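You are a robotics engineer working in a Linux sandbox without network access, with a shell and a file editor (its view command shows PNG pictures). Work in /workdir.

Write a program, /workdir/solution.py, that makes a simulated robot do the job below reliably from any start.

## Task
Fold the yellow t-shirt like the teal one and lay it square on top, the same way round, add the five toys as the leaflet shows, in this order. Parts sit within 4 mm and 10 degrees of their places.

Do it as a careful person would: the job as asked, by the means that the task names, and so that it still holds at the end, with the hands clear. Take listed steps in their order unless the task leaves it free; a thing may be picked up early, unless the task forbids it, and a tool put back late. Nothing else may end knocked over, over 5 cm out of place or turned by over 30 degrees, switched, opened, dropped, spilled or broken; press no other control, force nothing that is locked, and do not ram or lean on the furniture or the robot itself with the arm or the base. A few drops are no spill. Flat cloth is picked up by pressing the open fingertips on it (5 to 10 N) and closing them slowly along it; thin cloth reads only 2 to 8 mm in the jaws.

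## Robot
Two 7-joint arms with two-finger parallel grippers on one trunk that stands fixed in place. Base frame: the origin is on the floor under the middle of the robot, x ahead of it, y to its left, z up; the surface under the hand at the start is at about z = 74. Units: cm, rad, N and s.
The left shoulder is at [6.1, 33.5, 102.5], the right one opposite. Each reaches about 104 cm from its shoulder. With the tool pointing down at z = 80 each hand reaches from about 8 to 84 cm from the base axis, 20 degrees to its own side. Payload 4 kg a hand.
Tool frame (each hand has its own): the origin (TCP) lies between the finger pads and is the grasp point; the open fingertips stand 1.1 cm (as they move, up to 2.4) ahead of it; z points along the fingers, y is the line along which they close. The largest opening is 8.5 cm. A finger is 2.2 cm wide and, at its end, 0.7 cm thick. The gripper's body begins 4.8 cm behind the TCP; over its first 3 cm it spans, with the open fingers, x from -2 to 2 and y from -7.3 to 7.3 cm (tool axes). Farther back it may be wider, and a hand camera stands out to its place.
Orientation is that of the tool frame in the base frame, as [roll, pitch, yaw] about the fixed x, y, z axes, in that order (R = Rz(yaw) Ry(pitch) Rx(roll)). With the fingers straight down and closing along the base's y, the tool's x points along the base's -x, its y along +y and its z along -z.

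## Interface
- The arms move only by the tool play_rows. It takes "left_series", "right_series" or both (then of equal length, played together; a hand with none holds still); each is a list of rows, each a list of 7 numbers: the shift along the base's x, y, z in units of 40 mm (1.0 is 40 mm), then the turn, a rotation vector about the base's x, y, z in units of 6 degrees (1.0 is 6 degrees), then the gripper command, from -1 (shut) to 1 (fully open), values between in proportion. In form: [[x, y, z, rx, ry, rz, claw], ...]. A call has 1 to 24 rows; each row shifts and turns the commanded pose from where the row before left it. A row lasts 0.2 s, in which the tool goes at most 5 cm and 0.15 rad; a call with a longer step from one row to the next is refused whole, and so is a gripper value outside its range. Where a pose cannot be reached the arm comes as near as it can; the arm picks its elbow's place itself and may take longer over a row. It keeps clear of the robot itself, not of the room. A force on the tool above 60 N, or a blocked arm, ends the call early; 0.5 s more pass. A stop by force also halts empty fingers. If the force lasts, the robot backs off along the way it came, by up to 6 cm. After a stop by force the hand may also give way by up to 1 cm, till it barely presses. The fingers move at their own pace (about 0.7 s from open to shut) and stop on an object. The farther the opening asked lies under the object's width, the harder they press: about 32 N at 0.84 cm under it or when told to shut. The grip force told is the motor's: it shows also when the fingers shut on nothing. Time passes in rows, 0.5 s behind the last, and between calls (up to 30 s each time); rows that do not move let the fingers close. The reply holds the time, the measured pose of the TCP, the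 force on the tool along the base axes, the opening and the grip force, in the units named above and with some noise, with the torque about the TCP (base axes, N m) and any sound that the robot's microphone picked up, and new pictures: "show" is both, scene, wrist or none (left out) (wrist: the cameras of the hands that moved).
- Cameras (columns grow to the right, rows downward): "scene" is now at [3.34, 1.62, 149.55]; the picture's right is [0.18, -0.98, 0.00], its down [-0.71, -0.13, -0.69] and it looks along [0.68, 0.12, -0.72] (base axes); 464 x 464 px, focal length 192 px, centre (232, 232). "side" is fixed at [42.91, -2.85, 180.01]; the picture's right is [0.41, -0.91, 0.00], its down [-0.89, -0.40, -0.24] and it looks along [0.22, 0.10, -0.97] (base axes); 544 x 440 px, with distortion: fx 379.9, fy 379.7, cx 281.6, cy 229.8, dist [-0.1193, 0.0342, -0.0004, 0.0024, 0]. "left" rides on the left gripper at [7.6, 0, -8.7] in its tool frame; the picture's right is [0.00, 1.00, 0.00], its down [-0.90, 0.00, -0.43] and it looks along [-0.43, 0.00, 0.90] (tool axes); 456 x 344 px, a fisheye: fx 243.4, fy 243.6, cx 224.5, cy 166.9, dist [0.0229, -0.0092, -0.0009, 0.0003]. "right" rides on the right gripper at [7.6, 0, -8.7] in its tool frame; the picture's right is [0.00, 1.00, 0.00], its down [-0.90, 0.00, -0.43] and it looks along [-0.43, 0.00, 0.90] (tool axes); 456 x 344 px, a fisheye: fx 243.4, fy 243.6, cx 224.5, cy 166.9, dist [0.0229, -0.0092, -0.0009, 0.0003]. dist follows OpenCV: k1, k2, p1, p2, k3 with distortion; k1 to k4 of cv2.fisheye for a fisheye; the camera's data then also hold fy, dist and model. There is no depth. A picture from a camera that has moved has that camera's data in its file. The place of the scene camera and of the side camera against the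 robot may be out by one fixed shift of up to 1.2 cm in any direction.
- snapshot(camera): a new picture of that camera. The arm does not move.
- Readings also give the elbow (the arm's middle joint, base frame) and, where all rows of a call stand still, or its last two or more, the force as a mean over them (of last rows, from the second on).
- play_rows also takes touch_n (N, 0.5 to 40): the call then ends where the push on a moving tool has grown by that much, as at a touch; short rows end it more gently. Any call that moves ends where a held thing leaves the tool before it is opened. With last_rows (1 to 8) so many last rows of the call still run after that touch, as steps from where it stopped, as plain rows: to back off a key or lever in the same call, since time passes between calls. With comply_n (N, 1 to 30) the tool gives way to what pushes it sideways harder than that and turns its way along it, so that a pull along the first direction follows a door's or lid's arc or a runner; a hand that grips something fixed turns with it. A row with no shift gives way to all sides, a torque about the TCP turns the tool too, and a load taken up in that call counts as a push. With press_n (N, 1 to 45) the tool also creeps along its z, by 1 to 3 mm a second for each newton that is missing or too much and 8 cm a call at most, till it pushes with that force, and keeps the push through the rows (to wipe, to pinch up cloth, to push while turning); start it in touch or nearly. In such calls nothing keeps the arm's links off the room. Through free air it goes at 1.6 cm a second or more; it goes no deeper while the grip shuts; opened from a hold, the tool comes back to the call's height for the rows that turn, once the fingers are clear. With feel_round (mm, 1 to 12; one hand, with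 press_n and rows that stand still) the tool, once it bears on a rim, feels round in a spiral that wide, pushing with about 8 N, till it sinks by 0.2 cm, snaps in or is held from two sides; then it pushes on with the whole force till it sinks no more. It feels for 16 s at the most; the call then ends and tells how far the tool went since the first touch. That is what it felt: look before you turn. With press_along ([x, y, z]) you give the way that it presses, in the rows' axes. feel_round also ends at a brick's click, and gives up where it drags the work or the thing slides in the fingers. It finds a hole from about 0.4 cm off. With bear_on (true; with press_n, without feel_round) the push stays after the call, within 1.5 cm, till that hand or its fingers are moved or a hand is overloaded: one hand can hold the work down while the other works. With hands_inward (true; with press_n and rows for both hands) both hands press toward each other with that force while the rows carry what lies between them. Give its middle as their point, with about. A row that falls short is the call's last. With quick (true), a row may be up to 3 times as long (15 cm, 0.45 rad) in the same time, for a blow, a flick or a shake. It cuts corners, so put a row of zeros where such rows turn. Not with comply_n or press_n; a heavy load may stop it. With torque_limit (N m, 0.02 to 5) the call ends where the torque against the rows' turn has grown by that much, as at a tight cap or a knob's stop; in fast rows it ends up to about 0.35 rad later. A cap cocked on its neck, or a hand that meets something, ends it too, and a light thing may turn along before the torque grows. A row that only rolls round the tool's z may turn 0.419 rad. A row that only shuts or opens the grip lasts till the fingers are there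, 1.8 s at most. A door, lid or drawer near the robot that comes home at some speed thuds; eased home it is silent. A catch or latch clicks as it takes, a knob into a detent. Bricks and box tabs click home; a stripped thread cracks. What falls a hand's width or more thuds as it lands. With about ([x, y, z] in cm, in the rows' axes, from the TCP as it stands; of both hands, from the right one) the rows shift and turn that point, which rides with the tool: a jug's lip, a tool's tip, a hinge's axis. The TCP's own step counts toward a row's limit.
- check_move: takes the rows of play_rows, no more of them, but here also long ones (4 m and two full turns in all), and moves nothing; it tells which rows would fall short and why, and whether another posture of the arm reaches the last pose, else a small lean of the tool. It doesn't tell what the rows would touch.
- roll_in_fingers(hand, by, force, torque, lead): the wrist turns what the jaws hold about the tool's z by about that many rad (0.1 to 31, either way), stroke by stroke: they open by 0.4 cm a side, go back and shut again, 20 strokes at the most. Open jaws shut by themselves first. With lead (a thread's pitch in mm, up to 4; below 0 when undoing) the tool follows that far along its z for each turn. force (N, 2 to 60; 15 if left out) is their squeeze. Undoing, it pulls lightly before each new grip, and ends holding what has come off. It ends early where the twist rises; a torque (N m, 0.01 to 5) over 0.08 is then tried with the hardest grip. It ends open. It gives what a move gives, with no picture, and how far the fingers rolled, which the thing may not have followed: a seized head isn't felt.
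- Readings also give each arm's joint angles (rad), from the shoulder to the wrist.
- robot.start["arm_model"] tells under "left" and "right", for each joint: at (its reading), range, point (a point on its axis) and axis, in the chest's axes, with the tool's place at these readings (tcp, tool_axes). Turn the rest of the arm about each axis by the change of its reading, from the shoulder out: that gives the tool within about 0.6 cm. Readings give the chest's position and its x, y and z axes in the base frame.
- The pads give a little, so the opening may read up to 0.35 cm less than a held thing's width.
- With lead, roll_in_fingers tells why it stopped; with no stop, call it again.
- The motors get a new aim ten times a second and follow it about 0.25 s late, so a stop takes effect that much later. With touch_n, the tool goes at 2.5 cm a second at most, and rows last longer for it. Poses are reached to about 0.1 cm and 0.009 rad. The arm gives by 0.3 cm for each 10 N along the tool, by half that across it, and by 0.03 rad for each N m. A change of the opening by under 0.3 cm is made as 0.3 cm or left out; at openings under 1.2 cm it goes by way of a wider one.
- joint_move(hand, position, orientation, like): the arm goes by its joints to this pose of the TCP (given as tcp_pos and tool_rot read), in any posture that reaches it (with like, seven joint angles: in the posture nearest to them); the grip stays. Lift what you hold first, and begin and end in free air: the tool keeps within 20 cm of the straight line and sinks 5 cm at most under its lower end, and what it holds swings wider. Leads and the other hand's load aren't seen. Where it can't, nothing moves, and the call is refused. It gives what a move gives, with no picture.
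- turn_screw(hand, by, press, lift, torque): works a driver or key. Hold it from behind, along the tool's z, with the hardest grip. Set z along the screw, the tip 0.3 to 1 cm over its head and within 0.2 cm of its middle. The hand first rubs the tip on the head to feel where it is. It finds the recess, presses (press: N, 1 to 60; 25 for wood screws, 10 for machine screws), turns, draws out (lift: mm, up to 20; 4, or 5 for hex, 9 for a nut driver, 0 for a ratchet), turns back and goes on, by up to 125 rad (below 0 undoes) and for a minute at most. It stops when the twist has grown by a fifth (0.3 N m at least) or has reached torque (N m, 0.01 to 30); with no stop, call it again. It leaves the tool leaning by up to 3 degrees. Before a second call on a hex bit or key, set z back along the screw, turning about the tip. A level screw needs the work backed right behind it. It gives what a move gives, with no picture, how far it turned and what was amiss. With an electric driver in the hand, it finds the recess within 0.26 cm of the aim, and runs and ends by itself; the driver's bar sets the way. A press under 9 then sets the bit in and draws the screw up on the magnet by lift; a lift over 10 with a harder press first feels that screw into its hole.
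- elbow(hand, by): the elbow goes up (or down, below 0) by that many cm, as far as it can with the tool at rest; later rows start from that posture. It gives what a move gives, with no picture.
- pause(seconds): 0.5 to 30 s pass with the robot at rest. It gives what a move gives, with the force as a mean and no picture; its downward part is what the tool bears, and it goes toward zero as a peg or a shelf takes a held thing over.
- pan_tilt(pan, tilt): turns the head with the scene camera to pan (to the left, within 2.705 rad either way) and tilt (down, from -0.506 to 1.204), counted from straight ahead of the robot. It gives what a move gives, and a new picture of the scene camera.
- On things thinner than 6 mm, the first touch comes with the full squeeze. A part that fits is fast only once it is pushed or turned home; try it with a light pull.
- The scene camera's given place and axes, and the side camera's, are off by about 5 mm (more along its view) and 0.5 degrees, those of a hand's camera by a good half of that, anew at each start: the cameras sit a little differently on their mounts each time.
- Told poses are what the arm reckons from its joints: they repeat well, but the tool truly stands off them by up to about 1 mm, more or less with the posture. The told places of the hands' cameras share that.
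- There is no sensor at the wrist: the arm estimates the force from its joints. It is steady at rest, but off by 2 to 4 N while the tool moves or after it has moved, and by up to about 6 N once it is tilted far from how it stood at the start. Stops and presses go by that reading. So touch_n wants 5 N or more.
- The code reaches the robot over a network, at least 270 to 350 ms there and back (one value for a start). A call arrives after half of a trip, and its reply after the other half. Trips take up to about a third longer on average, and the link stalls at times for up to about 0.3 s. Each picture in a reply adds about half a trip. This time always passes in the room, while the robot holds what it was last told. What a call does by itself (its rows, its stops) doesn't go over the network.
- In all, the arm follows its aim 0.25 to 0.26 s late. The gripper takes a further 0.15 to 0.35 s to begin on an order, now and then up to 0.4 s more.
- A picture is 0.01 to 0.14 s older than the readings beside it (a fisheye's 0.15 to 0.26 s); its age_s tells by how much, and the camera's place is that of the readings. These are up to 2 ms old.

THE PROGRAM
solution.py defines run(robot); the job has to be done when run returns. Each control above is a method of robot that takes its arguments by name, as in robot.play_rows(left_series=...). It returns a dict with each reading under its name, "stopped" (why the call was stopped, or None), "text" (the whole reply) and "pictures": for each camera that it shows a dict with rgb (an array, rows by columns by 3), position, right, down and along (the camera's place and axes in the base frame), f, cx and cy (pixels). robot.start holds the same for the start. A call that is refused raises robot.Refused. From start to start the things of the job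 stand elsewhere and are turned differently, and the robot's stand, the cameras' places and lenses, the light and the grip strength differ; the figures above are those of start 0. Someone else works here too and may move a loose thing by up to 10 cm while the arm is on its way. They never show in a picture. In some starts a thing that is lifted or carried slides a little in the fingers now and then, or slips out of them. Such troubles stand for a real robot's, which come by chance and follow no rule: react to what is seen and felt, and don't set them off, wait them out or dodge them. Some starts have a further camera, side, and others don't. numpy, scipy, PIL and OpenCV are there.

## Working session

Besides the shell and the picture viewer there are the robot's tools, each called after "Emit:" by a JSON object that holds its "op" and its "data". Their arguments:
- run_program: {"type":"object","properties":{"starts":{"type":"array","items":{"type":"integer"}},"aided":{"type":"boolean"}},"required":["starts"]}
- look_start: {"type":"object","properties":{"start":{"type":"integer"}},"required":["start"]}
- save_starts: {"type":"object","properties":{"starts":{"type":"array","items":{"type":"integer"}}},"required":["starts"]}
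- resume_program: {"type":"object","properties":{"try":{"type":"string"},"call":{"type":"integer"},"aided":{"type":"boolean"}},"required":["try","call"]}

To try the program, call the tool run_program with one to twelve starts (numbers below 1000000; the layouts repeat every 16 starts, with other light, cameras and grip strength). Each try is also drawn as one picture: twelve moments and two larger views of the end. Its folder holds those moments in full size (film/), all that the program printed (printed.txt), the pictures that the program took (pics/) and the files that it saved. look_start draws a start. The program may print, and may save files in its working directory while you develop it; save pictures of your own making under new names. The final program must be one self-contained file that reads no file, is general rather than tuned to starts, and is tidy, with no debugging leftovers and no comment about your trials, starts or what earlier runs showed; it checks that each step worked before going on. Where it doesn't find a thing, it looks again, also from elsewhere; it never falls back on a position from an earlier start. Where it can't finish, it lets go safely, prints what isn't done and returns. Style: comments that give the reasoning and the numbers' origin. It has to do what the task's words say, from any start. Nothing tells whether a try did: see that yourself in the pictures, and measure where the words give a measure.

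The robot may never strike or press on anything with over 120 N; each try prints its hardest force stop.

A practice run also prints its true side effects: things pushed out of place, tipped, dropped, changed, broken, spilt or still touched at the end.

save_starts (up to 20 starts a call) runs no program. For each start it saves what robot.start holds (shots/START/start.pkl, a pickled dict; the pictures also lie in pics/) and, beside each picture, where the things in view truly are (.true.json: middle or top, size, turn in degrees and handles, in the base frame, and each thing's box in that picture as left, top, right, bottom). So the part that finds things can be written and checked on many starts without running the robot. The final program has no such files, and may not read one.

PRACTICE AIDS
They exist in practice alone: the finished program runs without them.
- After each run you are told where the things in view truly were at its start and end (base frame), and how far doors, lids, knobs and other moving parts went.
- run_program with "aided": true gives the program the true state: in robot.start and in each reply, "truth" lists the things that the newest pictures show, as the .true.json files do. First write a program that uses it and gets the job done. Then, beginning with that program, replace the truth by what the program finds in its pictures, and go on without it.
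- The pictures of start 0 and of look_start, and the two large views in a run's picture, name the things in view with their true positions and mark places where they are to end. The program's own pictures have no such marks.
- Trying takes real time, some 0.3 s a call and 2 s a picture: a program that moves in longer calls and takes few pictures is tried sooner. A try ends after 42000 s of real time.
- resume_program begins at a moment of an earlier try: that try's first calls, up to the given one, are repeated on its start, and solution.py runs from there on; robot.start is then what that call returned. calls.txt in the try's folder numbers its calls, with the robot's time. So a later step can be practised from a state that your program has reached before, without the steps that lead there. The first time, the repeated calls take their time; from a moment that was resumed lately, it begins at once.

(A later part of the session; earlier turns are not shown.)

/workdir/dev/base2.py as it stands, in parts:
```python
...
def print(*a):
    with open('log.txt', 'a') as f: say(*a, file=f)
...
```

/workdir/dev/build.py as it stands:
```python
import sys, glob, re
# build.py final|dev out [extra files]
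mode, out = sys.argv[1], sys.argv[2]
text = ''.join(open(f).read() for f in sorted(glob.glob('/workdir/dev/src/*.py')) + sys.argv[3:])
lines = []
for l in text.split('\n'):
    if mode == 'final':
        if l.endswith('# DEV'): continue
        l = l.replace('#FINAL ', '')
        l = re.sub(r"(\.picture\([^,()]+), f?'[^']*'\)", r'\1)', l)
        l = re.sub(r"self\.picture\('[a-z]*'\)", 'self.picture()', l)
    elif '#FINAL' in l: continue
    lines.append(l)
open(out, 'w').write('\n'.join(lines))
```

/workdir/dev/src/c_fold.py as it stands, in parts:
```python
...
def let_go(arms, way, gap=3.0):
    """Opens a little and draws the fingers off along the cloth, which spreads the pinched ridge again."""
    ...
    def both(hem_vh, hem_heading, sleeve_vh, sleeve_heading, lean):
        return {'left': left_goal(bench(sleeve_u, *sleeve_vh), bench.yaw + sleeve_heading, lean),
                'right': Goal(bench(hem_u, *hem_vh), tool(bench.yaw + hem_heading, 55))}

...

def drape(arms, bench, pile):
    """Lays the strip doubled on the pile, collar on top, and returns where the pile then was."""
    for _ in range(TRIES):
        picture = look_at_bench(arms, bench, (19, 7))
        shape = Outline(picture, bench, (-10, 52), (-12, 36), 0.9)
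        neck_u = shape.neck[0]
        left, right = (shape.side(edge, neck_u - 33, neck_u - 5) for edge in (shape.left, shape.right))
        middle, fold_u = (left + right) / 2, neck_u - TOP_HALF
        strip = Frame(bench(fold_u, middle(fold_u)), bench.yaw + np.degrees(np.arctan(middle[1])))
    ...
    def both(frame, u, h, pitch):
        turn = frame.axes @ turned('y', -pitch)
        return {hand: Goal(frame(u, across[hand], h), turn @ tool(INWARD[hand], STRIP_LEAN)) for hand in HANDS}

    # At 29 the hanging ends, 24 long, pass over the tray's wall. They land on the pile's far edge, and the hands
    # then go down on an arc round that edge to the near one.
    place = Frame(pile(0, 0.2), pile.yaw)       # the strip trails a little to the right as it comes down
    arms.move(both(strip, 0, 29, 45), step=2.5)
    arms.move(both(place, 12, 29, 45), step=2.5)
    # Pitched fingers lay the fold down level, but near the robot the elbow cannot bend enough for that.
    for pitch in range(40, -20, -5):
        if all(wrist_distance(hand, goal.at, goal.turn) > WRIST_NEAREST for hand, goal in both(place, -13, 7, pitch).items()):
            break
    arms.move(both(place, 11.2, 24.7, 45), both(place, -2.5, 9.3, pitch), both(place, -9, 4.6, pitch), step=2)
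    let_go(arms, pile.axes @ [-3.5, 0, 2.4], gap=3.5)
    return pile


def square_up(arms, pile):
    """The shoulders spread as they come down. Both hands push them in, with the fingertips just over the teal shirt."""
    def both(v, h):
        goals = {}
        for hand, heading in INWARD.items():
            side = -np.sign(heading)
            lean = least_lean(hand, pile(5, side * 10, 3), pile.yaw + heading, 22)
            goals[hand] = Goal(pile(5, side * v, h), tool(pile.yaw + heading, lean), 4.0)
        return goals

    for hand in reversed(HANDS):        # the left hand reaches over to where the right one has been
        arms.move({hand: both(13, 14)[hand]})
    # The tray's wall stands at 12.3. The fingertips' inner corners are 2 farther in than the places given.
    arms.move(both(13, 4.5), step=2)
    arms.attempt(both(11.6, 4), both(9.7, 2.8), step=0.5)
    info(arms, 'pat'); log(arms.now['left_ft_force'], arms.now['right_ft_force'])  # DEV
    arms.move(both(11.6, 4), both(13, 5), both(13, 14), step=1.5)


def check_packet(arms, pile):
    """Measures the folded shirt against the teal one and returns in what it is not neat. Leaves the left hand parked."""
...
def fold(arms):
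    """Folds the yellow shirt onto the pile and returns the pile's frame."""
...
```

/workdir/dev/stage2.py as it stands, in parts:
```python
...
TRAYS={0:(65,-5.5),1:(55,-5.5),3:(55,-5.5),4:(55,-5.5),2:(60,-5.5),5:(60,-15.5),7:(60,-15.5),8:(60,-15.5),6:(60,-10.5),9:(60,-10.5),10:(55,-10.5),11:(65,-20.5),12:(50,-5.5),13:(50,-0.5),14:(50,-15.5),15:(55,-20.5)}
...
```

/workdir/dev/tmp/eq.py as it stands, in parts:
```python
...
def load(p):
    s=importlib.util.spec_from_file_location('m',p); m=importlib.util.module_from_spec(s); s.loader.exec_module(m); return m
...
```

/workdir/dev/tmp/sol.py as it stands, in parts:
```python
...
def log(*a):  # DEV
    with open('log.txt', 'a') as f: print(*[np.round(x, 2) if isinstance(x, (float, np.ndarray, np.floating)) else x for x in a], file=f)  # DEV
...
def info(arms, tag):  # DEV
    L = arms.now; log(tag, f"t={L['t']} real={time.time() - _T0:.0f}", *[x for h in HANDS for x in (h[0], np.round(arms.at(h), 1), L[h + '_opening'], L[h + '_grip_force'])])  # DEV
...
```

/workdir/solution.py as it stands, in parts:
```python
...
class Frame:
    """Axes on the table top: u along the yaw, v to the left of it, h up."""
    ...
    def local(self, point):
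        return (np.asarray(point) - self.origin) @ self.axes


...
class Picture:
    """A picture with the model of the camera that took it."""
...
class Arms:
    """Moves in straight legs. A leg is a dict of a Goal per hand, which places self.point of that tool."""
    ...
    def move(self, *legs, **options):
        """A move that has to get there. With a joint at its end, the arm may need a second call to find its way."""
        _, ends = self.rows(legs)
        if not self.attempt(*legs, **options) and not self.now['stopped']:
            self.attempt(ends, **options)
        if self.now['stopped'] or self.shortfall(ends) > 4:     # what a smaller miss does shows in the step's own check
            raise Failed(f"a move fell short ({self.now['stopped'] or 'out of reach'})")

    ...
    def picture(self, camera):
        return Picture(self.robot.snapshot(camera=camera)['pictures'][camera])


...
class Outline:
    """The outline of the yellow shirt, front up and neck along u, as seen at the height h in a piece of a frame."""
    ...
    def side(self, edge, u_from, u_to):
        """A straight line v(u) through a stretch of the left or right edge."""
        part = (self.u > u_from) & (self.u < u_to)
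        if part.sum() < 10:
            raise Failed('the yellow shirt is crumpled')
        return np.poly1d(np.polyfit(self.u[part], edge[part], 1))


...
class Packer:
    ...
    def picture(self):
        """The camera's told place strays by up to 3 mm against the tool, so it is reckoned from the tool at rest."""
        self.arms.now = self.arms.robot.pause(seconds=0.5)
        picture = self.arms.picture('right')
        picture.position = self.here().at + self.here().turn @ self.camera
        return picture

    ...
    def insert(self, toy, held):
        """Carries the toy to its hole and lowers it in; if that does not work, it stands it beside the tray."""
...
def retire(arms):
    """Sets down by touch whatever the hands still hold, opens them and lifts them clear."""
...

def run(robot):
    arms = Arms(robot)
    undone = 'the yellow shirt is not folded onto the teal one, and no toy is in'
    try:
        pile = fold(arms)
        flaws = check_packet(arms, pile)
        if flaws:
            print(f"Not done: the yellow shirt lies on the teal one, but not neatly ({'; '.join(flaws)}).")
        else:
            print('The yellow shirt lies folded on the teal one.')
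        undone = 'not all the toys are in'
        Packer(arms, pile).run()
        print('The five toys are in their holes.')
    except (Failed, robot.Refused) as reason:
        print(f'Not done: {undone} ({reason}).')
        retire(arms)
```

```bash
cd /workdir; cat dev/x_ids.py; grep -h "truly, at the end" -r runs/03[046]_*/printed.txt | head -2 | cut -c1-200
```

```text
IDS = {(77.9, 41.2): 0, (68.3, 42.2): 1, (70.1, 43.5): 2, (67.3, 39.9): 3, (65.6, 42.5): 4, (72.8, 36.1): 5, (72.9, 40.0): 6, (67.6, 33.2): 7, (66.7, 29.1): 8, (73.8, 36.0): 9, (65.6, 34.9): 10, (75.4, 28.4): 11, (56.4, 43.8): 12, (59.9, 46.6): 13, (58.8, 33.3): 14, (64.4, 29.7): 15}
def layout(robot):
    TRUTH.update({t['name']: t for t in robot.start['truth']})
    c = np.array(TRUTH['yellow t-shirt']['centre'][:2]); return IDS[min(IDS, key=lambda k: np.linalg.norm(c - k))]
```

```bash
cd /workdir; python3 - <<'E'
s=open('dev/src/c_fold.py').read()
a=s.index('def drape('); b=s.index('def square_up(')
d=s[a:b]
d=d.replace("    arms.move(both(place, 12, 29, 45), step=2.5)\n","    arms.move(both(place, 12, 29, 45), step=2.5)\n    arms.picture('scene', 'hang'); arms.picture('left', 'hang'); info(arms, 'hang')\n")
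d=d.replace("    let_go(arms, pile.axes @ [-3.5, 0, 2.4], gap=3.5)\n","    log('pitch', pitch, across); [arms.picture(c, 'lay') for c in ('scene', 'left', 'right')]\n    let_go(arms, pile.axes @ [-3.5, 0, 2.4], gap=3.5)\n    arms.picture('scene', 'free')\n")
d+='''
def run(robot):
    arms = Arms(robot)
    try:
        pile = fold(arms)
        print(check_packet(arms, pile))
    except Failed as e:
        print('FAILED', e); info(arms, 'failed'); arms.picture('scene', 'failed'); retire(arms)
'''
open('dev/x_37.py','w').write(d)
E
python3 dev/build.py dev solution.py dev/x_37.py; python3 -c "import solution"
```

```text
(no output)
```

Emit:
{"op": "run_program", "data": {"starts": [301,285,221,317,289,299,302,300,291,297], "aided": true}}

```text
start 301: the program ran to its end; ended at 180 s after 69 calls; force stops 0; side effects: none; picture: runs/037_start301/film.png
truly, at the start (base frame, cm): yellow t-shirt middle [59.9, 46.6, 74.2], its own corners (two of the hem, then the upper outer ends) [[37.0, 29.6, 74.2], [36.5, 62.9, 74.2], [71.0, 72.0, 74.3], [71.7, 21.6, 74.3]], the middle of its top edge [80.2, 46.9, 74.2], 100% lying open; bubble bottle middle [72.1, -35.1, 78.6], turned -16.0 degrees; kaleidoscope middle [52.8, -26.3, 79.2], turned -175.0 degrees; dough tub middle [38.7, -28.2, 77.3], turned -15.0 degrees; sidewalk chalk middle [35.4, -34.0, 78.5], turned 68.0 degrees; bead tube middle [59.8, -30.8, 77.9], turned 9.0 degrees; folded teal t-shirt middle [49.9, 2.7, 75.4], turned -90.0 degrees; gift tray middle [50.0, -0.5, 75.8], turned -90.0 degrees; gift tray leaflet middle [82.0, -7.7, 87.3], turned -108.0 degrees
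truly, at the end (base frame, cm): yellow t-shirt middle [48.7, 2.7, 78.0], its own corners (two of the hem, then the upper outer ends) [[55.2, 3.7, 77.2], [56.5, -2.2, 76.7], [52.4, 6.1, 77.9], [56.3, -1.9, 77.5]], the middle of its top edge [60.6, 0.6, 76.6], 27% lying open; bubble bottle middle [72.1, -35.1, 78.6], turned -16.0 degrees; kaleidoscope middle [52.8, -26.3, 79.2], turned -175.0 degrees; dough tub middle [38.7, -28.2, 77.3], turned -15.0 degrees; sidewalk chalk middle [35.4, -34.0, 78.5], turned 68.0 degrees; bead tube middle [59.8, -30.8, 77.9], turned 9.0 degrees; folded teal t-shirt middle [49.9, 2.7, 75.4], turned -90.0 degrees; gift tray middle [50.0, -0.5, 75.8], turned -90.0 degrees; gift tray leaflet middle [82.0, -7.7, 87.3], turned -108.0 degrees
[]

start 285: the program ran to its end; ended at 179 s after 70 calls; force stops 0; side effects: none; picture: runs/037_start285/film.png
truly, at the start (base frame, cm): yellow t-shirt middle [59.9, 46.6, 74.2], its own corners (two of the hem, then the upper outer ends) [[37.0, 29.6, 74.2], [36.5, 62.9, 74.2], [71.0, 72.0, 74.3], [71.7, 21.6, 74.3]], the middle of its top edge [80.2, 46.9, 74.2], 100% lying open; bubble bottle middle [72.1, -35.1, 78.6], turned -16.0 degrees; kaleidoscope middle [52.8, -26.3, 79.2], turned -175.0 degrees; dough tub middle [38.7, -28.2, 77.3], turned -15.0 degrees; sidewalk chalk middle [35.4, -34.0, 78.5], turned 68.0 degrees; bead tube middle [59.8, -30.8, 77.9], turned 9.0 degrees; folded teal t-shirt middle [49.9, 2.7, 75.4], turned -90.0 degrees; gift tray middle [50.0, -0.5, 75.8], turned -90.0 degrees
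truly, at the end (base frame, cm): yellow t-shirt middle [48.4, 2.8, 78.0], its own corners (two of the hem, then the upper outer ends) [[54.7, 2.0, 78.0], [57.8, -5.5, 76.6], [51.1, 5.0, 77.7], [56.1, -2.0, 77.9]], the middle of its top edge [59.9, 2.8, 76.6], 27% lying open; bubble bottle middle [72.1, -35.1, 78.6], turned -16.0 degrees; kaleidoscope middle [52.8, -26.3, 79.2], turned -175.0 degrees; dough tub middle [38.7, -28.2, 77.3], turned -15.0 degrees; sidewalk chalk middle [35.4, -34.0, 78.5], turned 68.0 degrees; bead tube middle [59.8, -30.8, 77.9], turned 9.0 degrees; folded teal t-shirt middle [49.9, 2.7, 75.4], turned -90.0 degrees; gift tray middle [50.0, -0.5, 75.8], turned -90.0 degrees; gift tray leaflet middle [82.0, -7.7, 87.3], turned -108.0 degrees
['a part sticks out by 1.6 cm']

start 221: the program ran to its end; ended at 183 s after 70 calls; force stops 0; side effects: none; picture: runs/037_start221/film.png
truly, at the start (base frame, cm): yellow t-shirt middle [59.9, 46.6, 74.2], its own corners (two of the hem, then the upper outer ends) [[37.0, 29.6, 74.2], [36.5, 62.9, 74.2], [71.0, 72.0, 74.3], [71.7, 21.6, 74.3]], the middle of its top edge [80.2, 46.9, 74.2], 100% lying open; bubble bottle middle [72.1, -35.1, 78.6], turned -16.0 degrees; kaleidoscope middle [52.8, -26.3, 79.2], turned -175.0 degrees; dough tub middle [38.7, -28.2, 77.3], turned -15.0 degrees; sidewalk chalk middle [35.4, -34.0, 78.5], turned 68.0 degrees; bead tube middle [59.8, -30.8, 77.9], turned 9.0 degrees; folded teal t-shirt middle [49.9, 2.7, 75.4], turned -90.0 degrees; gift tray middle [50.0, -0.5, 75.8], turned -90.0 degrees; gift tray leaflet middle [82.0, -7.7, 87.3], turned -108.0 degrees
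truly, at the end (base frame, cm): yellow t-shirt middle [49.5, 2.3, 78.1], its own corners (two of the hem, then the upper outer ends) [[56.1, 4.1, 77.5], [59.0, -0.3, 76.8], [54.0, 1.9, 78.0], [57.0, -1.8, 79.3]], the middle of its top edge [60.7, 0.4, 76.6], 25% lying open; bubble bottle middle [72.1, -35.1, 78.6], turned -16.0 degrees; kaleidoscope middle [52.8, -26.3, 79.2], turned -175.0 degrees; dough tub middle [38.7, -28.2, 77.3], turned -15.0 degrees; sidewalk chalk middle [35.4, -34.0, 78.5], turned 68.0 degrees; bead tube middle [59.8, -30.8, 77.9], turned 9.0 degrees; folded teal t-shirt middle [49.9, 2.7, 75.4], turned -90.0 degrees; gift tray middle [50.0, -0.5, 75.8], turned -90.0 degrees; gift tray leaflet middle [82.0, -7.7, 87.3], turned -108.0 degrees
[]

start 317: the program ran to its end; ended at 171 s after 70 calls; force stops 0; side effects: none; picture: runs/037_start317/film.png
truly, at the start (base frame, cm): yellow t-shirt middle [59.9, 46.6, 74.2], its own corners (two of the hem, then the upper outer ends) [[37.0, 29.6, 74.2], [36.5, 62.9, 74.2], [71.0, 72.0, 74.3], [71.7, 21.6, 74.3]], the middle of its top edge [80.2, 46.9, 74.2], 100% lying open; bubble bottle middle [72.1, -35.1, 78.6], turned -16.0 degrees; kaleidoscope middle [52.8, -26.3, 79.2], turned -175.0 degrees; dough tub middle [38.7, -28.2, 77.3], turned -15.0 degrees; sidewalk chalk middle [35.4, -34.0, 78.5], turned 68.0 degrees; bead tube middle [59.8, -30.8, 77.9], turned 9.0 degrees; folded teal t-shirt middle [49.9, 2.7, 75.4], turned -90.0 degrees; gift tray middle [50.0, -0.5, 75.8], turned -90.0 degrees
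truly, at the end (base frame, cm): yellow t-shirt middle [49.5, 3.5, 77.9], its own corners (two of the hem, then the upper outer ends) [[56.0, 3.9, 77.0], [56.4, -2.4, 76.8], [54.8, 7.4, 78.4], [56.8, 0.6, 76.9]], the middle of its top edge [61.5, 3.5, 76.5], 29% lying open; bubble bottle middle [72.1, -35.1, 78.6], turned -16.0 degrees; kaleidoscope middle [52.8, -26.3, 79.2], turned -175.0 degrees; dough tub middle [38.7, -28.2, 77.3], turned -15.0 degrees; sidewalk chalk middle [35.4, -34.0, 78.5], turned 68.0 degrees; bead tube middle [59.8, -30.8, 77.9], turned 9.0 degrees; folded teal t-shirt middle [49.9, 2.7, 75.4], turned -90.0 degrees; gift tray middle [50.0, -0.5, 75.8], turned -90.0 degrees; gift tray leaflet middle [82.0, -7.7, 87.3], turned -108.0 degrees
[]

start 289: the program ran to its end; ended at 181 s after 69 calls; force stops 0; side effects: none; picture: runs/037_start289/film.png
truly, at the start (base frame, cm): yellow t-shirt middle [68.3, 42.2, 74.2], its own corners (two of the hem, then the upper outer ends) [[48.4, 21.8, 74.2], [42.6, 54.6, 74.2], [75.2, 69.1, 74.3], [84.0, 19.3, 74.3]], the middle of its top edge [88.3, 45.7, 74.2], 100% lying open; bubble bottle middle [49.7, -26.0, 78.6], turned -110.0 degrees; kaleidoscope middle [56.4, -28.3, 79.2], turned 142.0 degrees; dough tub middle [55.9, -39.9, 77.3], turned -32.0 degrees; sidewalk chalk middle [44.0, -27.5, 78.5], turned -125.0 degrees; bead tube middle [38.9, -38.1, 77.9], turned -78.0 degrees; folded teal t-shirt middle [54.9, -2.3, 75.4], turned -90.0 degrees; gift tray middle [55.0, -5.5, 75.8], turned -90.0 degrees
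truly, at the end (base frame, cm): yellow t-shirt middle [53.5, -2.7, 77.9], its own corners (two of the hem, then the upper outer ends) [[58.4, -1.2, 77.8], [60.3, -6.6, 76.6], [58.2, 2.1, 77.8], [60.0, -6.3, 77.6]], the middle of its top edge [66.3, -3.8, 76.7], 29% lying open; bubble bottle middle [49.7, -26.0, 78.6], turned -110.0 degrees; kaleidoscope middle [56.4, -28.3, 79.2], turned 142.0 degrees; dough tub middle [55.9, -39.9, 77.3], turned -32.0 degrees; sidewalk chalk middle [44.0, -27.5, 78.5], turned -125.0 degrees; bead tube middle [38.9, -38.1, 77.9], turned -78.0 degrees; folded teal t-shirt middle [54.9, -2.3, 75.4], turned -90.0 degrees; gift tray middle [55.0, -5.5, 75.8], turned -90.0 degrees; gift tray leaflet middle [87.0, -12.3, 87.3], turned -101.0 degrees
[]

start 299: the program ran to its end; ended at 170 s after 69 calls; force stops 0; side effects: none; picture: runs/037_start299/film.png
truly, at the start (base frame, cm): yellow t-shirt middle [75.4, 28.4, 74.2], its own corners (two of the hem, then the upper outer ends) [[51.4, 13.0, 74.2], [53.1, 46.2, 74.2], [88.2, 53.0, 74.3], [85.6, 2.6, 74.3]], the middle of its top edge [95.7, 27.3, 74.2], 100% lying open; bubble bottle middle [51.1, -45.7, 78.6], turned -57.0 degrees; kaleidoscope middle [71.0, -46.6, 79.2], turned 56.0 degrees; dough tub middle [60.4, -43.6, 77.3], turned -53.0 degrees; sidewalk chalk middle [50.8, -52.1, 78.5], turned -1.0 degrees; bead tube middle [67.7, -55.6, 77.9], turned 83.0 degrees; gift tray middle [65.0, -20.5, 75.8], turned -90.0 degrees; folded teal t-shirt middle [64.9, -17.3, 75.4], turned -90.0 degrees
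truly, at the end (base frame, cm): yellow t-shirt middle [64.1, -17.9, 77.9], its own corners (two of the hem, then the upper outer ends) [[70.8, -17.3, 77.5], [72.7, -22.8, 76.7], [69.0, -13.2, 78.8], [70.2, -22.3, 78.1]], the middle of its top edge [75.8, -17.5, 76.6], 28% lying open; bubble bottle middle [51.1, -45.7, 78.6], turned -57.0 degrees; kaleidoscope middle [71.0, -46.6, 79.2], turned 56.0 degrees; dough tub middle [60.4, -43.6, 77.3], turned -53.0 degrees; sidewalk chalk middle [50.8, -52.1, 78.5], turned -1.0 degrees; bead tube middle [67.7, -55.6, 77.9], turned 83.0 degrees; folded teal t-shirt middle [64.9, -17.3, 75.4], turned -90.0 degrees; gift tray middle [65.0, -20.5, 75.8], turned -90.0 degrees; gift tray leaflet middle [97.3, -28.3, 87.3], turned -74.0 degrees
[]

start 302: the program ran to its end; ended at 163 s after 69 calls; force stops 0; side effects: none; picture: runs/037_start302/film.png
truly, at the start (base frame, cm): yellow t-shirt middle [58.8, 33.3, 74.2], its own corners (two of the hem, then the upper outer ends) [[38.1, 13.6, 74.2], [33.6, 46.6, 74.2], [66.8, 59.8, 74.3], [73.6, 9.8, 74.3]], the middle of its top edge [78.9, 36.0, 74.2], 100% lying open; bubble bottle middle [58.5, -50.2, 78.6], turned -57.0 degrees; kaleidoscope middle [61.1, -36.1, 79.2], turned -2.0 degrees; dough tub middle [41.4, -36.5, 77.3], turned 140.0 degrees; sidewalk chalk middle [34.9, -37.6, 78.5], turned 15.0 degrees; bead tube middle [50.1, -44.9, 77.9], turned 120.0 degrees; smoke stack middle [69.0, -74.5, 75.5], turned -90.0 degrees; engine boiler middle [62.0, -81.8, 76.7], turned -84.0 degrees; folded teal t-shirt middle [49.9, -12.3, 75.4], turned -90.0 degrees; engine cab middle [70.0, -82.5, 76.3], turned -98.0 degrees; gift tray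 middle [50.0, -15.5, 75.8], turned -90.0 degrees; blue wagon middle [79.0, -81.9, 75.5], turned -94.0 degrees
truly, at the end (base frame, cm): yellow t-shirt middle [48.9, -12.6, 78.0], its own corners (two of the hem, then the upper outer ends) [[55.2, -13.1, 77.6], [58.5, -20.9, 78.7], [52.2, -10.6, 77.8], [56.3, -16.8, 77.7]], the middle of its top edge [60.4, -13.3, 76.6], 27% lying open; bubble bottle middle [58.5, -50.2, 78.6], turned -57.0 degrees; kaleidoscope middle [61.1, -36.1, 79.2], turned -2.0 degrees; dough tub middle [41.4, -36.5, 77.3], turned 140.0 degrees; sidewalk chalk middle [34.9, -37.6, 78.5], turned 15.0 degrees; bead tube middle [50.1, -44.9, 77.9], turned 120.0 degrees; folded teal t-shirt middle [49.9, -12.3, 75.4], turned -90.0 degrees; gift tray middle [50.0, -15.5, 75.8], turned -90.0 degrees; gift tray leaflet middle [82.6, -24.3, 87.3], turned -99.0 degrees
[]

start 300: the program ran to its end; ended at 186 s after 69 calls; force stops 0; side effects: none; picture: runs/037_start300/film.png
truly, at the start (base frame, cm): yellow t-shirt middle [56.4, 43.8, 74.2], its own corners (two of the hem, then the upper outer ends) [[32.2, 28.7, 74.2], [34.4, 61.9, 74.2], [69.5, 68.2, 74.3], [66.2, 17.9, 74.3]], the middle of its top edge [76.6, 42.4, 74.2], 100% lying open; bubble bottle middle [36.9, -30.4, 78.6], turned 52.0 degrees; kaleidoscope middle [43.7, -30.7, 79.2], turned -13.0 degrees; dough tub middle [63.3, -26.4, 77.3], turned -156.0 degrees; sidewalk chalk middle [59.1, -33.3, 78.5], turned 97.0 degrees; bead tube middle [53.4, -26.1, 77.9], turned -117.0 degrees; folded teal t-shirt middle [49.9, -2.3, 75.4], turned -90.0 degrees; gift tray middle [50.0, -5.5, 75.8], turned -90.0 degrees; gift tray leaflet middle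 [83.8, -14.6, 87.3], turned -102.0 degrees
truly, at the end (base frame, cm): yellow t-shirt middle [49.0, -2.4, 78.0], its own corners (two of the hem, then the upper outer ends) [[55.9, -2.3, 77.0], [55.4, -4.9, 77.0], [54.2, 3.3, 78.5], [56.2, -7.3, 78.0]], the middle of its top edge [60.7, -2.9, 76.6], 26% lying open; bubble bottle middle [36.9, -30.4, 78.6], turned 52.0 degrees; kaleidoscope middle [43.7, -30.7, 79.2], turned -13.0 degrees; dough tub middle [63.3, -26.4, 77.3], turned -156.0 degrees; sidewalk chalk middle [59.1, -33.3, 78.5], turned 97.0 degrees; bead tube middle [53.4, -26.1, 77.9], turned -117.0 degrees; folded teal t-shirt middle [49.9, -2.3, 75.4], turned -90.0 degrees; gift tray middle [50.0, -5.5, 75.8], turned -90.0 degrees; gift tray leaflet middle [83.8, -14.6, 87.3], turned -102.0 degrees
[]

start 291: the program ran to its end; ended at 167 s after 69 calls; force stops 0; side effects: none; picture: runs/037_start291/film.png
truly, at the start (base frame, cm): yellow t-shirt middle [67.3, 39.9, 74.2], its own corners (two of the hem, then the upper outer ends) [[45.5, 21.4, 74.2], [42.9, 54.6, 74.2], [76.8, 65.9, 74.3], [80.7, 15.6, 74.3]], the middle of its top edge [87.5, 41.5, 74.2], 100% lying open; bubble bottle middle [60.3, -37.1, 78.6], turned 83.0 degrees; kaleidoscope middle [53.8, -25.4, 79.2], turned -126.0 degrees; dough tub middle [47.9, -36.4, 77.3], turned -126.0 degrees; sidewalk chalk middle [60.3, -25.9, 78.5], turned -13.0 degrees; bead tube middle [43.6, -27.5, 77.9], turned -107.0 degrees; gift tray middle [55.0, -5.5, 75.8], turned -90.0 degrees; folded teal t-shirt middle [54.9, -2.3, 75.4], turned -90.0 degrees
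truly, at the end (base frame, cm): yellow t-shirt middle [54.3, -1.9, 77.9], its own corners (two of the hem, then the upper outer ends) [[60.5, -2.1, 77.2], [62.2, -7.8, 77.5], [58.9, 1.5, 78.4], [62.3, -4.7, 77.1]], the middle of its top edge [66.0, -1.8, 76.6], 28% lying open; bubble bottle middle [60.3, -37.1, 78.6], turned 83.0 degrees; kaleidoscope middle [53.8, -25.4, 79.2], turned -126.0 degrees; dough tub middle [47.9, -36.4, 77.3], turned -126.0 degrees; sidewalk chalk middle [60.3, -25.9, 78.5], turned -13.0 degrees; bead tube middle [43.6, -27.5, 77.9], turned -107.0 degrees; folded teal t-shirt middle [54.9, -2.3, 75.4], turned -90.0 degrees; gift tray middle [55.0, -5.5, 75.8], turned -90.0 degrees; gift tray leaflet middle [92.8, -10.5, 87.3], turned -88.0 degrees
[]

start 297: the program ran to its end; ended at 173 s after 69 calls; force stops 0; side effects: none; picture: runs/037_start297/film.png
truly, at the start (base frame, cm): yellow t-shirt middle [73.8, 36.0, 74.2], its own corners (two of the hem, then the upper outer ends) [[50.2, 20.0, 74.2], [51.1, 53.3, 74.2], [86.0, 60.9, 74.3], [84.5, 10.5, 74.3]], the middle of its top edge [94.1, 35.4, 74.2], 100% lying open; bubble bottle middle [50.0, -30.4, 78.6], turned 4.0 degrees; kaleidoscope middle [59.1, -33.3, 79.2], turned 80.0 degrees; dough tub middle [64.9, -41.5, 77.3], turned -106.0 degrees; sidewalk chalk middle [72.1, -37.7, 78.5], turned -121.0 degrees; bead tube middle [79.3, -43.6, 77.9], turned -14.0 degrees; folded teal t-shirt middle [59.9, -7.3, 75.4], turned -90.0 degrees; gift tray middle [60.0, -10.5, 75.8], turned -90.0 degrees
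truly, at the end (base frame, cm): yellow t-shirt middle [59.0, -7.4, 78.0], its own corners (two of the hem, then the upper outer ends) [[65.1, -5.6, 78.2], [67.6, -11.1, 78.0], [63.3, -6.9, 78.3], [66.1, -11.3, 79.2]], the middle of its top edge [70.7, -8.4, 76.6], 28% lying open; bubble bottle middle [50.0, -30.4, 78.6], turned 4.0 degrees; kaleidoscope middle [59.1, -33.3, 79.2], turned 80.0 degrees; dough tub middle [64.9, -41.5, 77.3], turned -106.0 degrees; sidewalk chalk middle [72.1, -37.7, 78.5], turned -121.0 degrees; bead tube middle [79.3, -43.6, 77.9], turned -14.0 degrees; folded teal t-shirt middle [59.9, -7.3, 75.4], turned -90.0 degrees; gift tray middle [60.0, -10.5, 75.8], turned -90.0 degrees; gift tray leaflet middle [91.7, -16.9, 87.3], turned -84.0 degrees
[]
```

```bash
cd /workdir; cp dev/sol_035.py solution.py; python3 dev/shear.py 037; python3 /tmp/sh2.py 037; grep -h "pitch\|heading\|^shut\|^laid" runs/037_start{301,221,285}/log.txt | cut -c1-140; for s in flip tuck; do python3 dev/stage2.py 037 $s 5; done; python3 dev/stage2.py 037 end 4
cat > dev/corners.py <<'E'
import sys,glob,pickle,numpy as np
sys.path.insert(0,'/workdir/dev')
from stage2 import *
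np.set_printoptions(precision=1,suppress=True,linewidth=200)
for d in sorted(glob.glob(f'/workdir/runs/{sys.argv[1]}_*')):
    n=int(d.split('start')[1]); t=TRAYS[n%16]; pile=S.Frame((t[0]-0.1,t[1]+3.2)); bench=S.Frame((max(pile.origin[0]-17,46.5),pile.origin[1]+21.5))
    b=sorted(glob.glob(d+'/s0*_bench_*.pkl')); out=[]
    for f in (b[1],b[-1]):
        D=pickle.load(open(f,'rb')); T={x['name']:x for x in D['truth']}['yellow t-shirt']
        if not out and n==221: print(T)
        s=S.Outline(S.Picture(D['pic']),bench,(-10,52),(-10,42),0.7); R=s.side(s.right,3,36); L=s.side(s.left,3,20 if f==b[1] else 36)
        k=[k for k in T if 'corner' in k][-1]; c=bench.local(np.array(T[k]))
        out.append(f"R {R(1):4.1f} {R(36):4.1f} L {L(1):4.1f} neck {s.neck[1]:4.1f} flaps@hem {c[1,1]-R(1):4.1f} {L(1)-c[0,1]:4.1f} u {c[1,0]:4.1f} {c[0,0]:4.1f} sleeves {c[2,:2]} {c[3,:2]}")
    print(n,' | '.join(out))
E
python3 dev/corners.py 037
```

```text
        f_righ  f_yaw  f_hem    yaw    off    wid  taper    hem   tips    cac   coff    len   Ecac  Eneck Eneck_     EL     ER  Enear   Emid    Ewn    Ewf     Eu   Erel
037  221    8.5    3.0   -4.9    2.9   -1.0   16.3   -0.1   -9.3   -2.9   -3.5   -0.6   42.0   -5.7   -2.2   10.6    4.0   -2.8    0.3   -0.7   15.7   17.6  -10.0   -1.6
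037  285    9.6    3.0   -4.8    5.3   -0.4   16.0   -0.2   -8.3   -6.3   -5.6    0.6   42.0   -3.5   -0.2    8.8    2.7   -3.6    0.6   -0.3   16.8   18.5  -11.8    0.2
037  289   10.2    2.8   -1.6    4.8   -1.0   16.6    0.7   -1.5   -2.7   -4.6   -0.4   41.4   -6.3   -1.8   10.0    1.4   -3.7    0.2   -0.8   17.0   18.4  -12.0   -0.7
037  291    9.8    2.2   -4.8    4.0    0.3   16.5    0.2   -8.1   -6.1   -4.3    0.6   41.6   -3.6    1.2   10.4    1.1   -5.2   -1.2    0.6   16.8   18.5  -10.4    1.1
037  297   11.1    1.6   -3.0    4.4   -0.5   16.7    0.6   -5.9   -3.3   -2.4   -0.3   42.0   -5.3   -1.2   10.0    2.8   -1.6    1.6   -0.1   17.1   18.3  -11.4   -1.3
037  299    9.9    2.2   -2.4    3.4    0.1   16.5   -0.6   -4.7   -2.3   -2.5   -0.0   42.4   -1.8   -0.6    9.7    2.0   -3.7   -2.4   -0.9   16.3   17.9  -11.0    0.4
037  300    9.6    3.7   -1.6    3.7   -0.5   15.7    0.2   -7.1   -2.6   -4.8   -0.2   42.8   -2.9   -0.6   10.1    1.3   -5.6   -2.1    0.1   16.0   17.9  -11.4   -0.3
037  301    9.7    4.0   -4.6    6.0   -0.8   15.8    0.7   -9.6   -4.0   -3.8   -0.5   41.9   -7.3   -1.8    9.8    0.4   -7.8   -4.3    0.7   15.7   18.0  -10.8   -1.5
037  302    9.0    2.8   -8.7    3.0   -1.4   16.2    0.1   -7.3   -5.1   -4.6   -0.5   42.1   -4.2   -0.8   10.1    3.5   -5.2   -0.4   -0.1   16.2   18.6  -10.8   -0.7
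037  317    9.2    3.2   -5.3    4.1   -0.4   16.0    1.0   -7.4   -5.2   -2.7    0.1   41.3   -2.4    0.8   10.9    3.1   -4.8   -2.2    0.9   16.4   18.6  -10.0    0.0
mean        9.7    2.8   -4.2    4.2   -0.6   16.2    0.3   -6.9   -4.0   -3.9   -0.1   41.9   -4.3   -0.7   10.0    2.2   -4.4   -1.0   -0.1   16.4   18.2  -11.0   -0.4
sd          0.7    0.7    2.0    0.9    0.5    0.3    0.5    2.3    1.4    1.0    0.4    0.4    1.7    1.1    0.5    1.1    1.6    1.7    0.6    0.5    0.3    0.7    0.8
Ecac      -0.13  -0.21   0.01  -0.47   0.56  -0.09  -0.42   0.04  -0.18   0.10   0.62   0.25   1.00   0.73   0.01   0.20   0.12  -0.10   0.06   0.11   0.18   0.14   0.76
Eneck     -0.00  -0.21  -0.20  -0.08   0.68  -0.08   0.02  -0.15  -0.66  -0.04   0.84  -0.24   0.73   1.00   0.14  -0.07  -0.14  -0.14   0.57   0.33   0.59   0.25   0.87
Erel       0.04  -0.27   0.04  -0.11   0.76   0.06  -0.30   0.12  -0.46  -0.19   0.88  -0.08   0.76   0.87  -0.11  -0.21  -0.08  -0.13   0.19   0.37   0.44  -0.00   1.00
           x0 slope slack shift    dc    Rn    Rf    Ln    Lf   dRn   dRf   dLn   dLf  dRv2 dRv38   f_r   yaw   hem  tips   cac  coff  Ecac
037  221  46.5   4.4   0.8  -0.5   0.0  -1.8  41.6  -0.8  40.2  -1.4  -0.4  -1.4   0.0   0.5   0.4   8.5   2.9  -9.3  -2.9  -3.5  -0.6  -5.7
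037  285  46.5   6.2   1.4  -1.1   0.0  -1.4  41.0  -0.2  40.2  -2.5  -1.2  -3.0  -1.0   0.1   1.6   9.6   5.3  -8.3  -6.3  -5.6   0.6  -3.5
037  289  46.5   7.0   1.5  -0.8   0.0   0.2  41.8   0.6  40.6  -1.4  -0.5  -2.6  -0.8   0.6   1.5  10.2   4.8  -1.5  -2.7  -4.6  -0.4  -6.3
037  291  46.5   5.8   1.3  -1.1   0.0  -1.2  41.2  -0.0  40.6  -2.0  -1.6  -2.4  -0.2   0.2   1.3   9.8   4.0  -8.1  -6.1  -4.3   0.6  -3.6
037  297  46.5   7.3   1.4  -1.2   0.0  -0.4  41.4   0.2  40.5  -2.2  -1.0  -3.0  -0.7   0.5   1.9  11.1   4.4  -5.9  -3.3  -2.4  -0.3  -5.3
037  299  47.9   5.9   1.1  -0.7   0.0  -0.4  41.6   0.0  40.7  -2.0  -0.5  -2.3   0.1   0.3   1.3   9.9   3.4  -4.7  -2.3  -2.5  -0.0  -1.8
037  300  46.5   6.6   0.0  -1.3   0.0  -0.8  42.4  -0.6  41.2  -1.6  -0.3  -1.6  -0.2   1.2   1.2   9.6   3.7  -7.1  -2.6  -4.8  -0.2  -2.9
037  301  46.5   7.2   1.2  -1.4   0.0  -2.2  40.7  -1.0  39.3  -2.2  -0.7  -3.0  -0.9   0.6   1.5   9.7   6.0  -9.6  -4.0  -3.8  -0.5  -7.3
037  302  46.5   5.1   2.6  -0.9   0.0  -2.8  39.8  -0.2  39.5  -1.8  -0.4  -3.6  -0.7   1.2   1.3   9.0   3.0  -7.3  -5.1  -4.6  -0.5  -4.2
037  317  46.5   5.8   2.4  -0.3   0.0  -0.8  40.6   0.2  39.8  -2.0  -0.7  -2.8  -0.6   0.8   0.9   9.2   4.1  -7.4  -5.2  -2.7   0.1  -2.4
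mean      46.6   6.1   1.4  -0.9   0.0  -1.2  41.2  -0.2  40.3  -1.9  -0.7  -2.6  -0.5   0.6   1.3   9.7   4.2  -6.9  -4.0  -3.9  -0.1  -4.3
sd         0.4   0.9   0.7   0.3   0.0   0.9   0.7   0.5   0.6   0.4   0.4   0.6   0.4   0.4   0.4   0.7   0.9   2.3   1.4   1.0   0.4   1.7
tips      0.40  0.20 -0.53  0.06   nan  0.43  0.65 -0.06  0.42  0.59  0.74  0.52  0.42  0.23 -0.11  0.19 -0.24  0.47  1.00  0.40 -0.67 -0.18
hem       0.32  0.39  0.08  0.13   nan  0.76  0.36  0.79  0.46  0.35  0.29 -0.06 -0.03  0.06  0.32  0.52 -0.05  1.00  0.47  0.10 -0.10  0.04
cac       0.45  0.01  0.11  0.38   nan  0.29  0.01  0.16 -0.04 -0.03  0.15  0.06  0.36 -0.12 -0.11  0.24 -0.22  0.10  0.40  1.00 -0.28  0.10
coff      0.08 -0.02  0.06 -0.06   nan  0.20 -0.01  0.31  0.27 -0.56 -0.76 -0.08  0.01 -0.49  0.19  0.11  0.16 -0.10 -0.67 -0.28  1.00  0.62
Ecac      0.49 -0.31  0.04  0.29   nan  0.22  0.07  0.27  0.40 -0.18 -0.10  0.13  0.48  0.04 -0.15 -0.13 -0.47  0.04 -0.18  0.10  0.62  1.00
shut t=48.8 real=223 l [70.1 24.5 74.2] 0.49 3.9 r [40.6 31.4 74.1] 0.68 5.3
laid t=60.1 real=371 l [78.7 51.3 79.1] 0.23 20.4 r [49.8 41.8 75.5] 0.52 3.5
heading 15 slack 1.2 shift -1.4
shut t=91.4 real=554 l [84.8 42.  74.2] 0.36 5.3 r [48.6 37.8 74.2] 0.52 2.9
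laid t=102.6 real=701 l [83.  39.6 75.5] 0.32 4.9 r [45.9 35.8 75.4] 0.32 20.3
shut t=142.7 real=971 l [62.8 33.7 74.5] 0.76 8.0 r [63.4 28.  74.3] 0.85 11.8
pitch 10 {'left': np.float64(3.267185789033109), 'right': np.float64(-3.804917138020833)}
laid t=156.5 real=1214 l [40.9  6.6 78.6] 0.68 5.2 r [40.9 -0.6 78.7] 0.72 10.4
shut t=49.3 real=271 l [70.8 24.8 74.3] 0.36 8.6 r [41.  31.6 74.3] 0.32 18.9
laid t=59.9 real=431 l [78.8 51.1 79.1] 0.32 8.8 r [49.8 41.6 75.4] 0.32 19.5
heading 25 slack 0.84 shift -0.5
shut t=95.6 real=647 l [85.5 40.8 74.3] 0.47 3.4 r [48.7 38.4 74.1] 0.32 20.5
laid t=105.4 real=762 l [84.6 38.4 75.6] 0.44 2.7 r [47.2 36.4 75.4] 0.32 21.0
shut t=146.8 real=1017 l [64.4 33.9 74.6] 0.84 4.9 r [64.5 27.8 74.4] 0.76 15.0
pitch 10 {'left': np.float64(3.4706838911634317), 'right': np.float64(-4.0836097153320665)}
laid t=160.5 real=1241 l [41.6  6.4 78.7] 0.76 2.7 r [41.7 -1.3 78.6] 0.68 13.4
shut t=47.2 real=205 l [70.8 24.5 74.2] 0.31 7.1 r [40.9 31.4 74.3] 0.53 4.6
laid t=58.5 real=357 l [78.7 50.7 79. ] 0.28 6.0 r [49.8 41.4 75.5] 0.28 39.9
heading 25 slack 1.45 shift -1.09
shut t=93.0 real=543 l [85.5 40.7 74.2] 0.39 11.3 r [49.3 37.2 74.1] 0.28 39.6
laid t=102.9 real=668 l [83.9 38.5 75.5] 0.39 11.0 r [46.7 35.1 75.4] 0.25 40.0
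shut t=143.4 real=940 l [63.2 32.9 74.5] 0.73 13.8 r [63.5 27.  74.4] 0.76 8.5
pitch 10 {'left': np.float64(3.261627968842638), 'right': np.float64(-3.8704513975813906)}
laid t=157.2 real=1175 l [40.7  5.9 78.7] 0.64 10.5 r [40.7 -1.3 78.6] 0.73 6.1
{'name': 'yellow t-shirt', 'centre': [67.6, 34.4, 74.5], 'corners': [[45.8, 44.3, 74.5], [44.8, 21.4, 74.6], [87.1, 23.4, 74.9], [80.8, 52.5, 75.3]], 'top_z': 77.1, 'own_corners': [[47.7, 41.5, 75.7], [44.0, 27.2, 74.2], [78.1, 39.0, 74.1], [80.9, 49.2, 75.1]], 'lies_open': 0.71, 'neck': [87.5, 31.5, 74.2]}
221 R -2.6 -0.7 L 21.1 neck  7.8 flaps@hem  5.6  3.8 u -2.5  1.2 sleeves [31.6 14.8] [34.4 25. ] | R -2.1 -0.3 L 14.3 neck  7.0 flaps@hem  5.1  8.1 u -3.8 -0.7 sleeves [28.9 15.8] [33.2  1.1]
285 R -3.6 -1.8 L 20.2 neck  7.8 flaps@hem  4.4  1.7 u -2.4 -0.6 sleeves [31.7 12.8] [33.3 24.1] | R -3.6 -0.3 L 12.6 neck  7.6 flaps@hem  2.7  9.7 u -5.0 -1.7 sleeves [26.8 14.6] [32.8  0.8]
289 R -3.5 -1.8 L 20.2 neck  8.4 flaps@hem  5.7  1.3 u  0.1  0.4 sleeves [34.4 12.5] [34.3 24.8] | R -3.2 -0.4 L 13.3 neck  7.6 flaps@hem  4.4  7.1 u -1.7 -0.3 sleeves [31.4 14.7] [33.7  3.3]
291 R -3.1 -1.8 L 23.8 neck  8.0 flaps@hem  5.3  0.6 u -1.4  0.4 sleeves [32.7 12.9] [33.4 26.6] | R -2.9 -0.7 L 13.4 neck  8.2 flaps@hem  5.1  9.5 u -3.3 -0.1 sleeves [29.  14.2] [34.   1.1]
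297 R -2.5 -1.5 L 21.8 neck  9.6 flaps@hem  5.7  3.1 u -0.3  0.5 sleeves [34.7 11.8] [34.1 26.4] | R -2.0  0.3 L 14.4 neck  8.6 flaps@hem  5.3  8.0 u -3.2 -1.1 sleeves [30.2 15.8] [34.2  3.2]
299 R -3.5 -2.1 L 20.2 neck  7.8 flaps@hem  5.9  1.5 u -0.8  0.6 sleeves [33.9 12.6] [33.7 25.6] | R -3.2 -0.9 L 13.7 neck  7.6 flaps@hem  5.6  7.5 u -2.6 -1.1 sleeves [30.5 14.7] [33.3  1. ]
300 R -3.8 -1.7 L 22.4 neck  8.0 flaps@hem  5.9  1.3 u -0.4 -0.1 sleeves [32.8 13.6] [33.8 26.6] | R -2.6 -0.5 L 13.0 neck  7.2 flaps@hem  5.4  8.7 u -2.5 -0.3 sleeves [30.5 15.6] [34.6  1.4]
301 R -3.1 -0.6 L 20.3 neck  9.0 flaps@hem  4.0  2.7 u -2.3  0.5 sleeves [31.7 13.8] [32.6 24.8] | R -2.6  0.8 L 13.0 neck  8.4 flaps@hem  4.2  8.9 u -4.8 -1.8 sleeves [27.6 16.6] [33.7  4. ]
302 R -2.1 -0.3 L 21.1 neck  8.6 flaps@hem  2.2  2.9 u -3.5  0.0 sleeves [30.1 13.7] [33.3 25.7] | R -0.9  0.9 L 15.3 neck  7.8 flaps@hem  3.1  9.6 u -5.6 -2.2 sleeves [26.9 16.4] [32.5  2.2]
317 R -2.8 -0.9 L 19.9 neck  8.2 flaps@hem  4.6  1.3 u -2.1  0.3 sleeves [32.1 13.4] [33.4 26.1] | R -2.1 -0.1 L 13.5 neck  8.0 flaps@hem  4.8  8.5 u -4.0 -0.8 sleeves [29.7 15.2] [33.6  2.1]
numpy/lib/_function_base_impl.py:3065: RuntimeWarning: invalid value encountered in divide
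  c /= stddev[:, None]
numpy/lib/_function_base_impl.py:3066: RuntimeWarning: invalid value encountered in divide
  c /= stddev[None, :]
```

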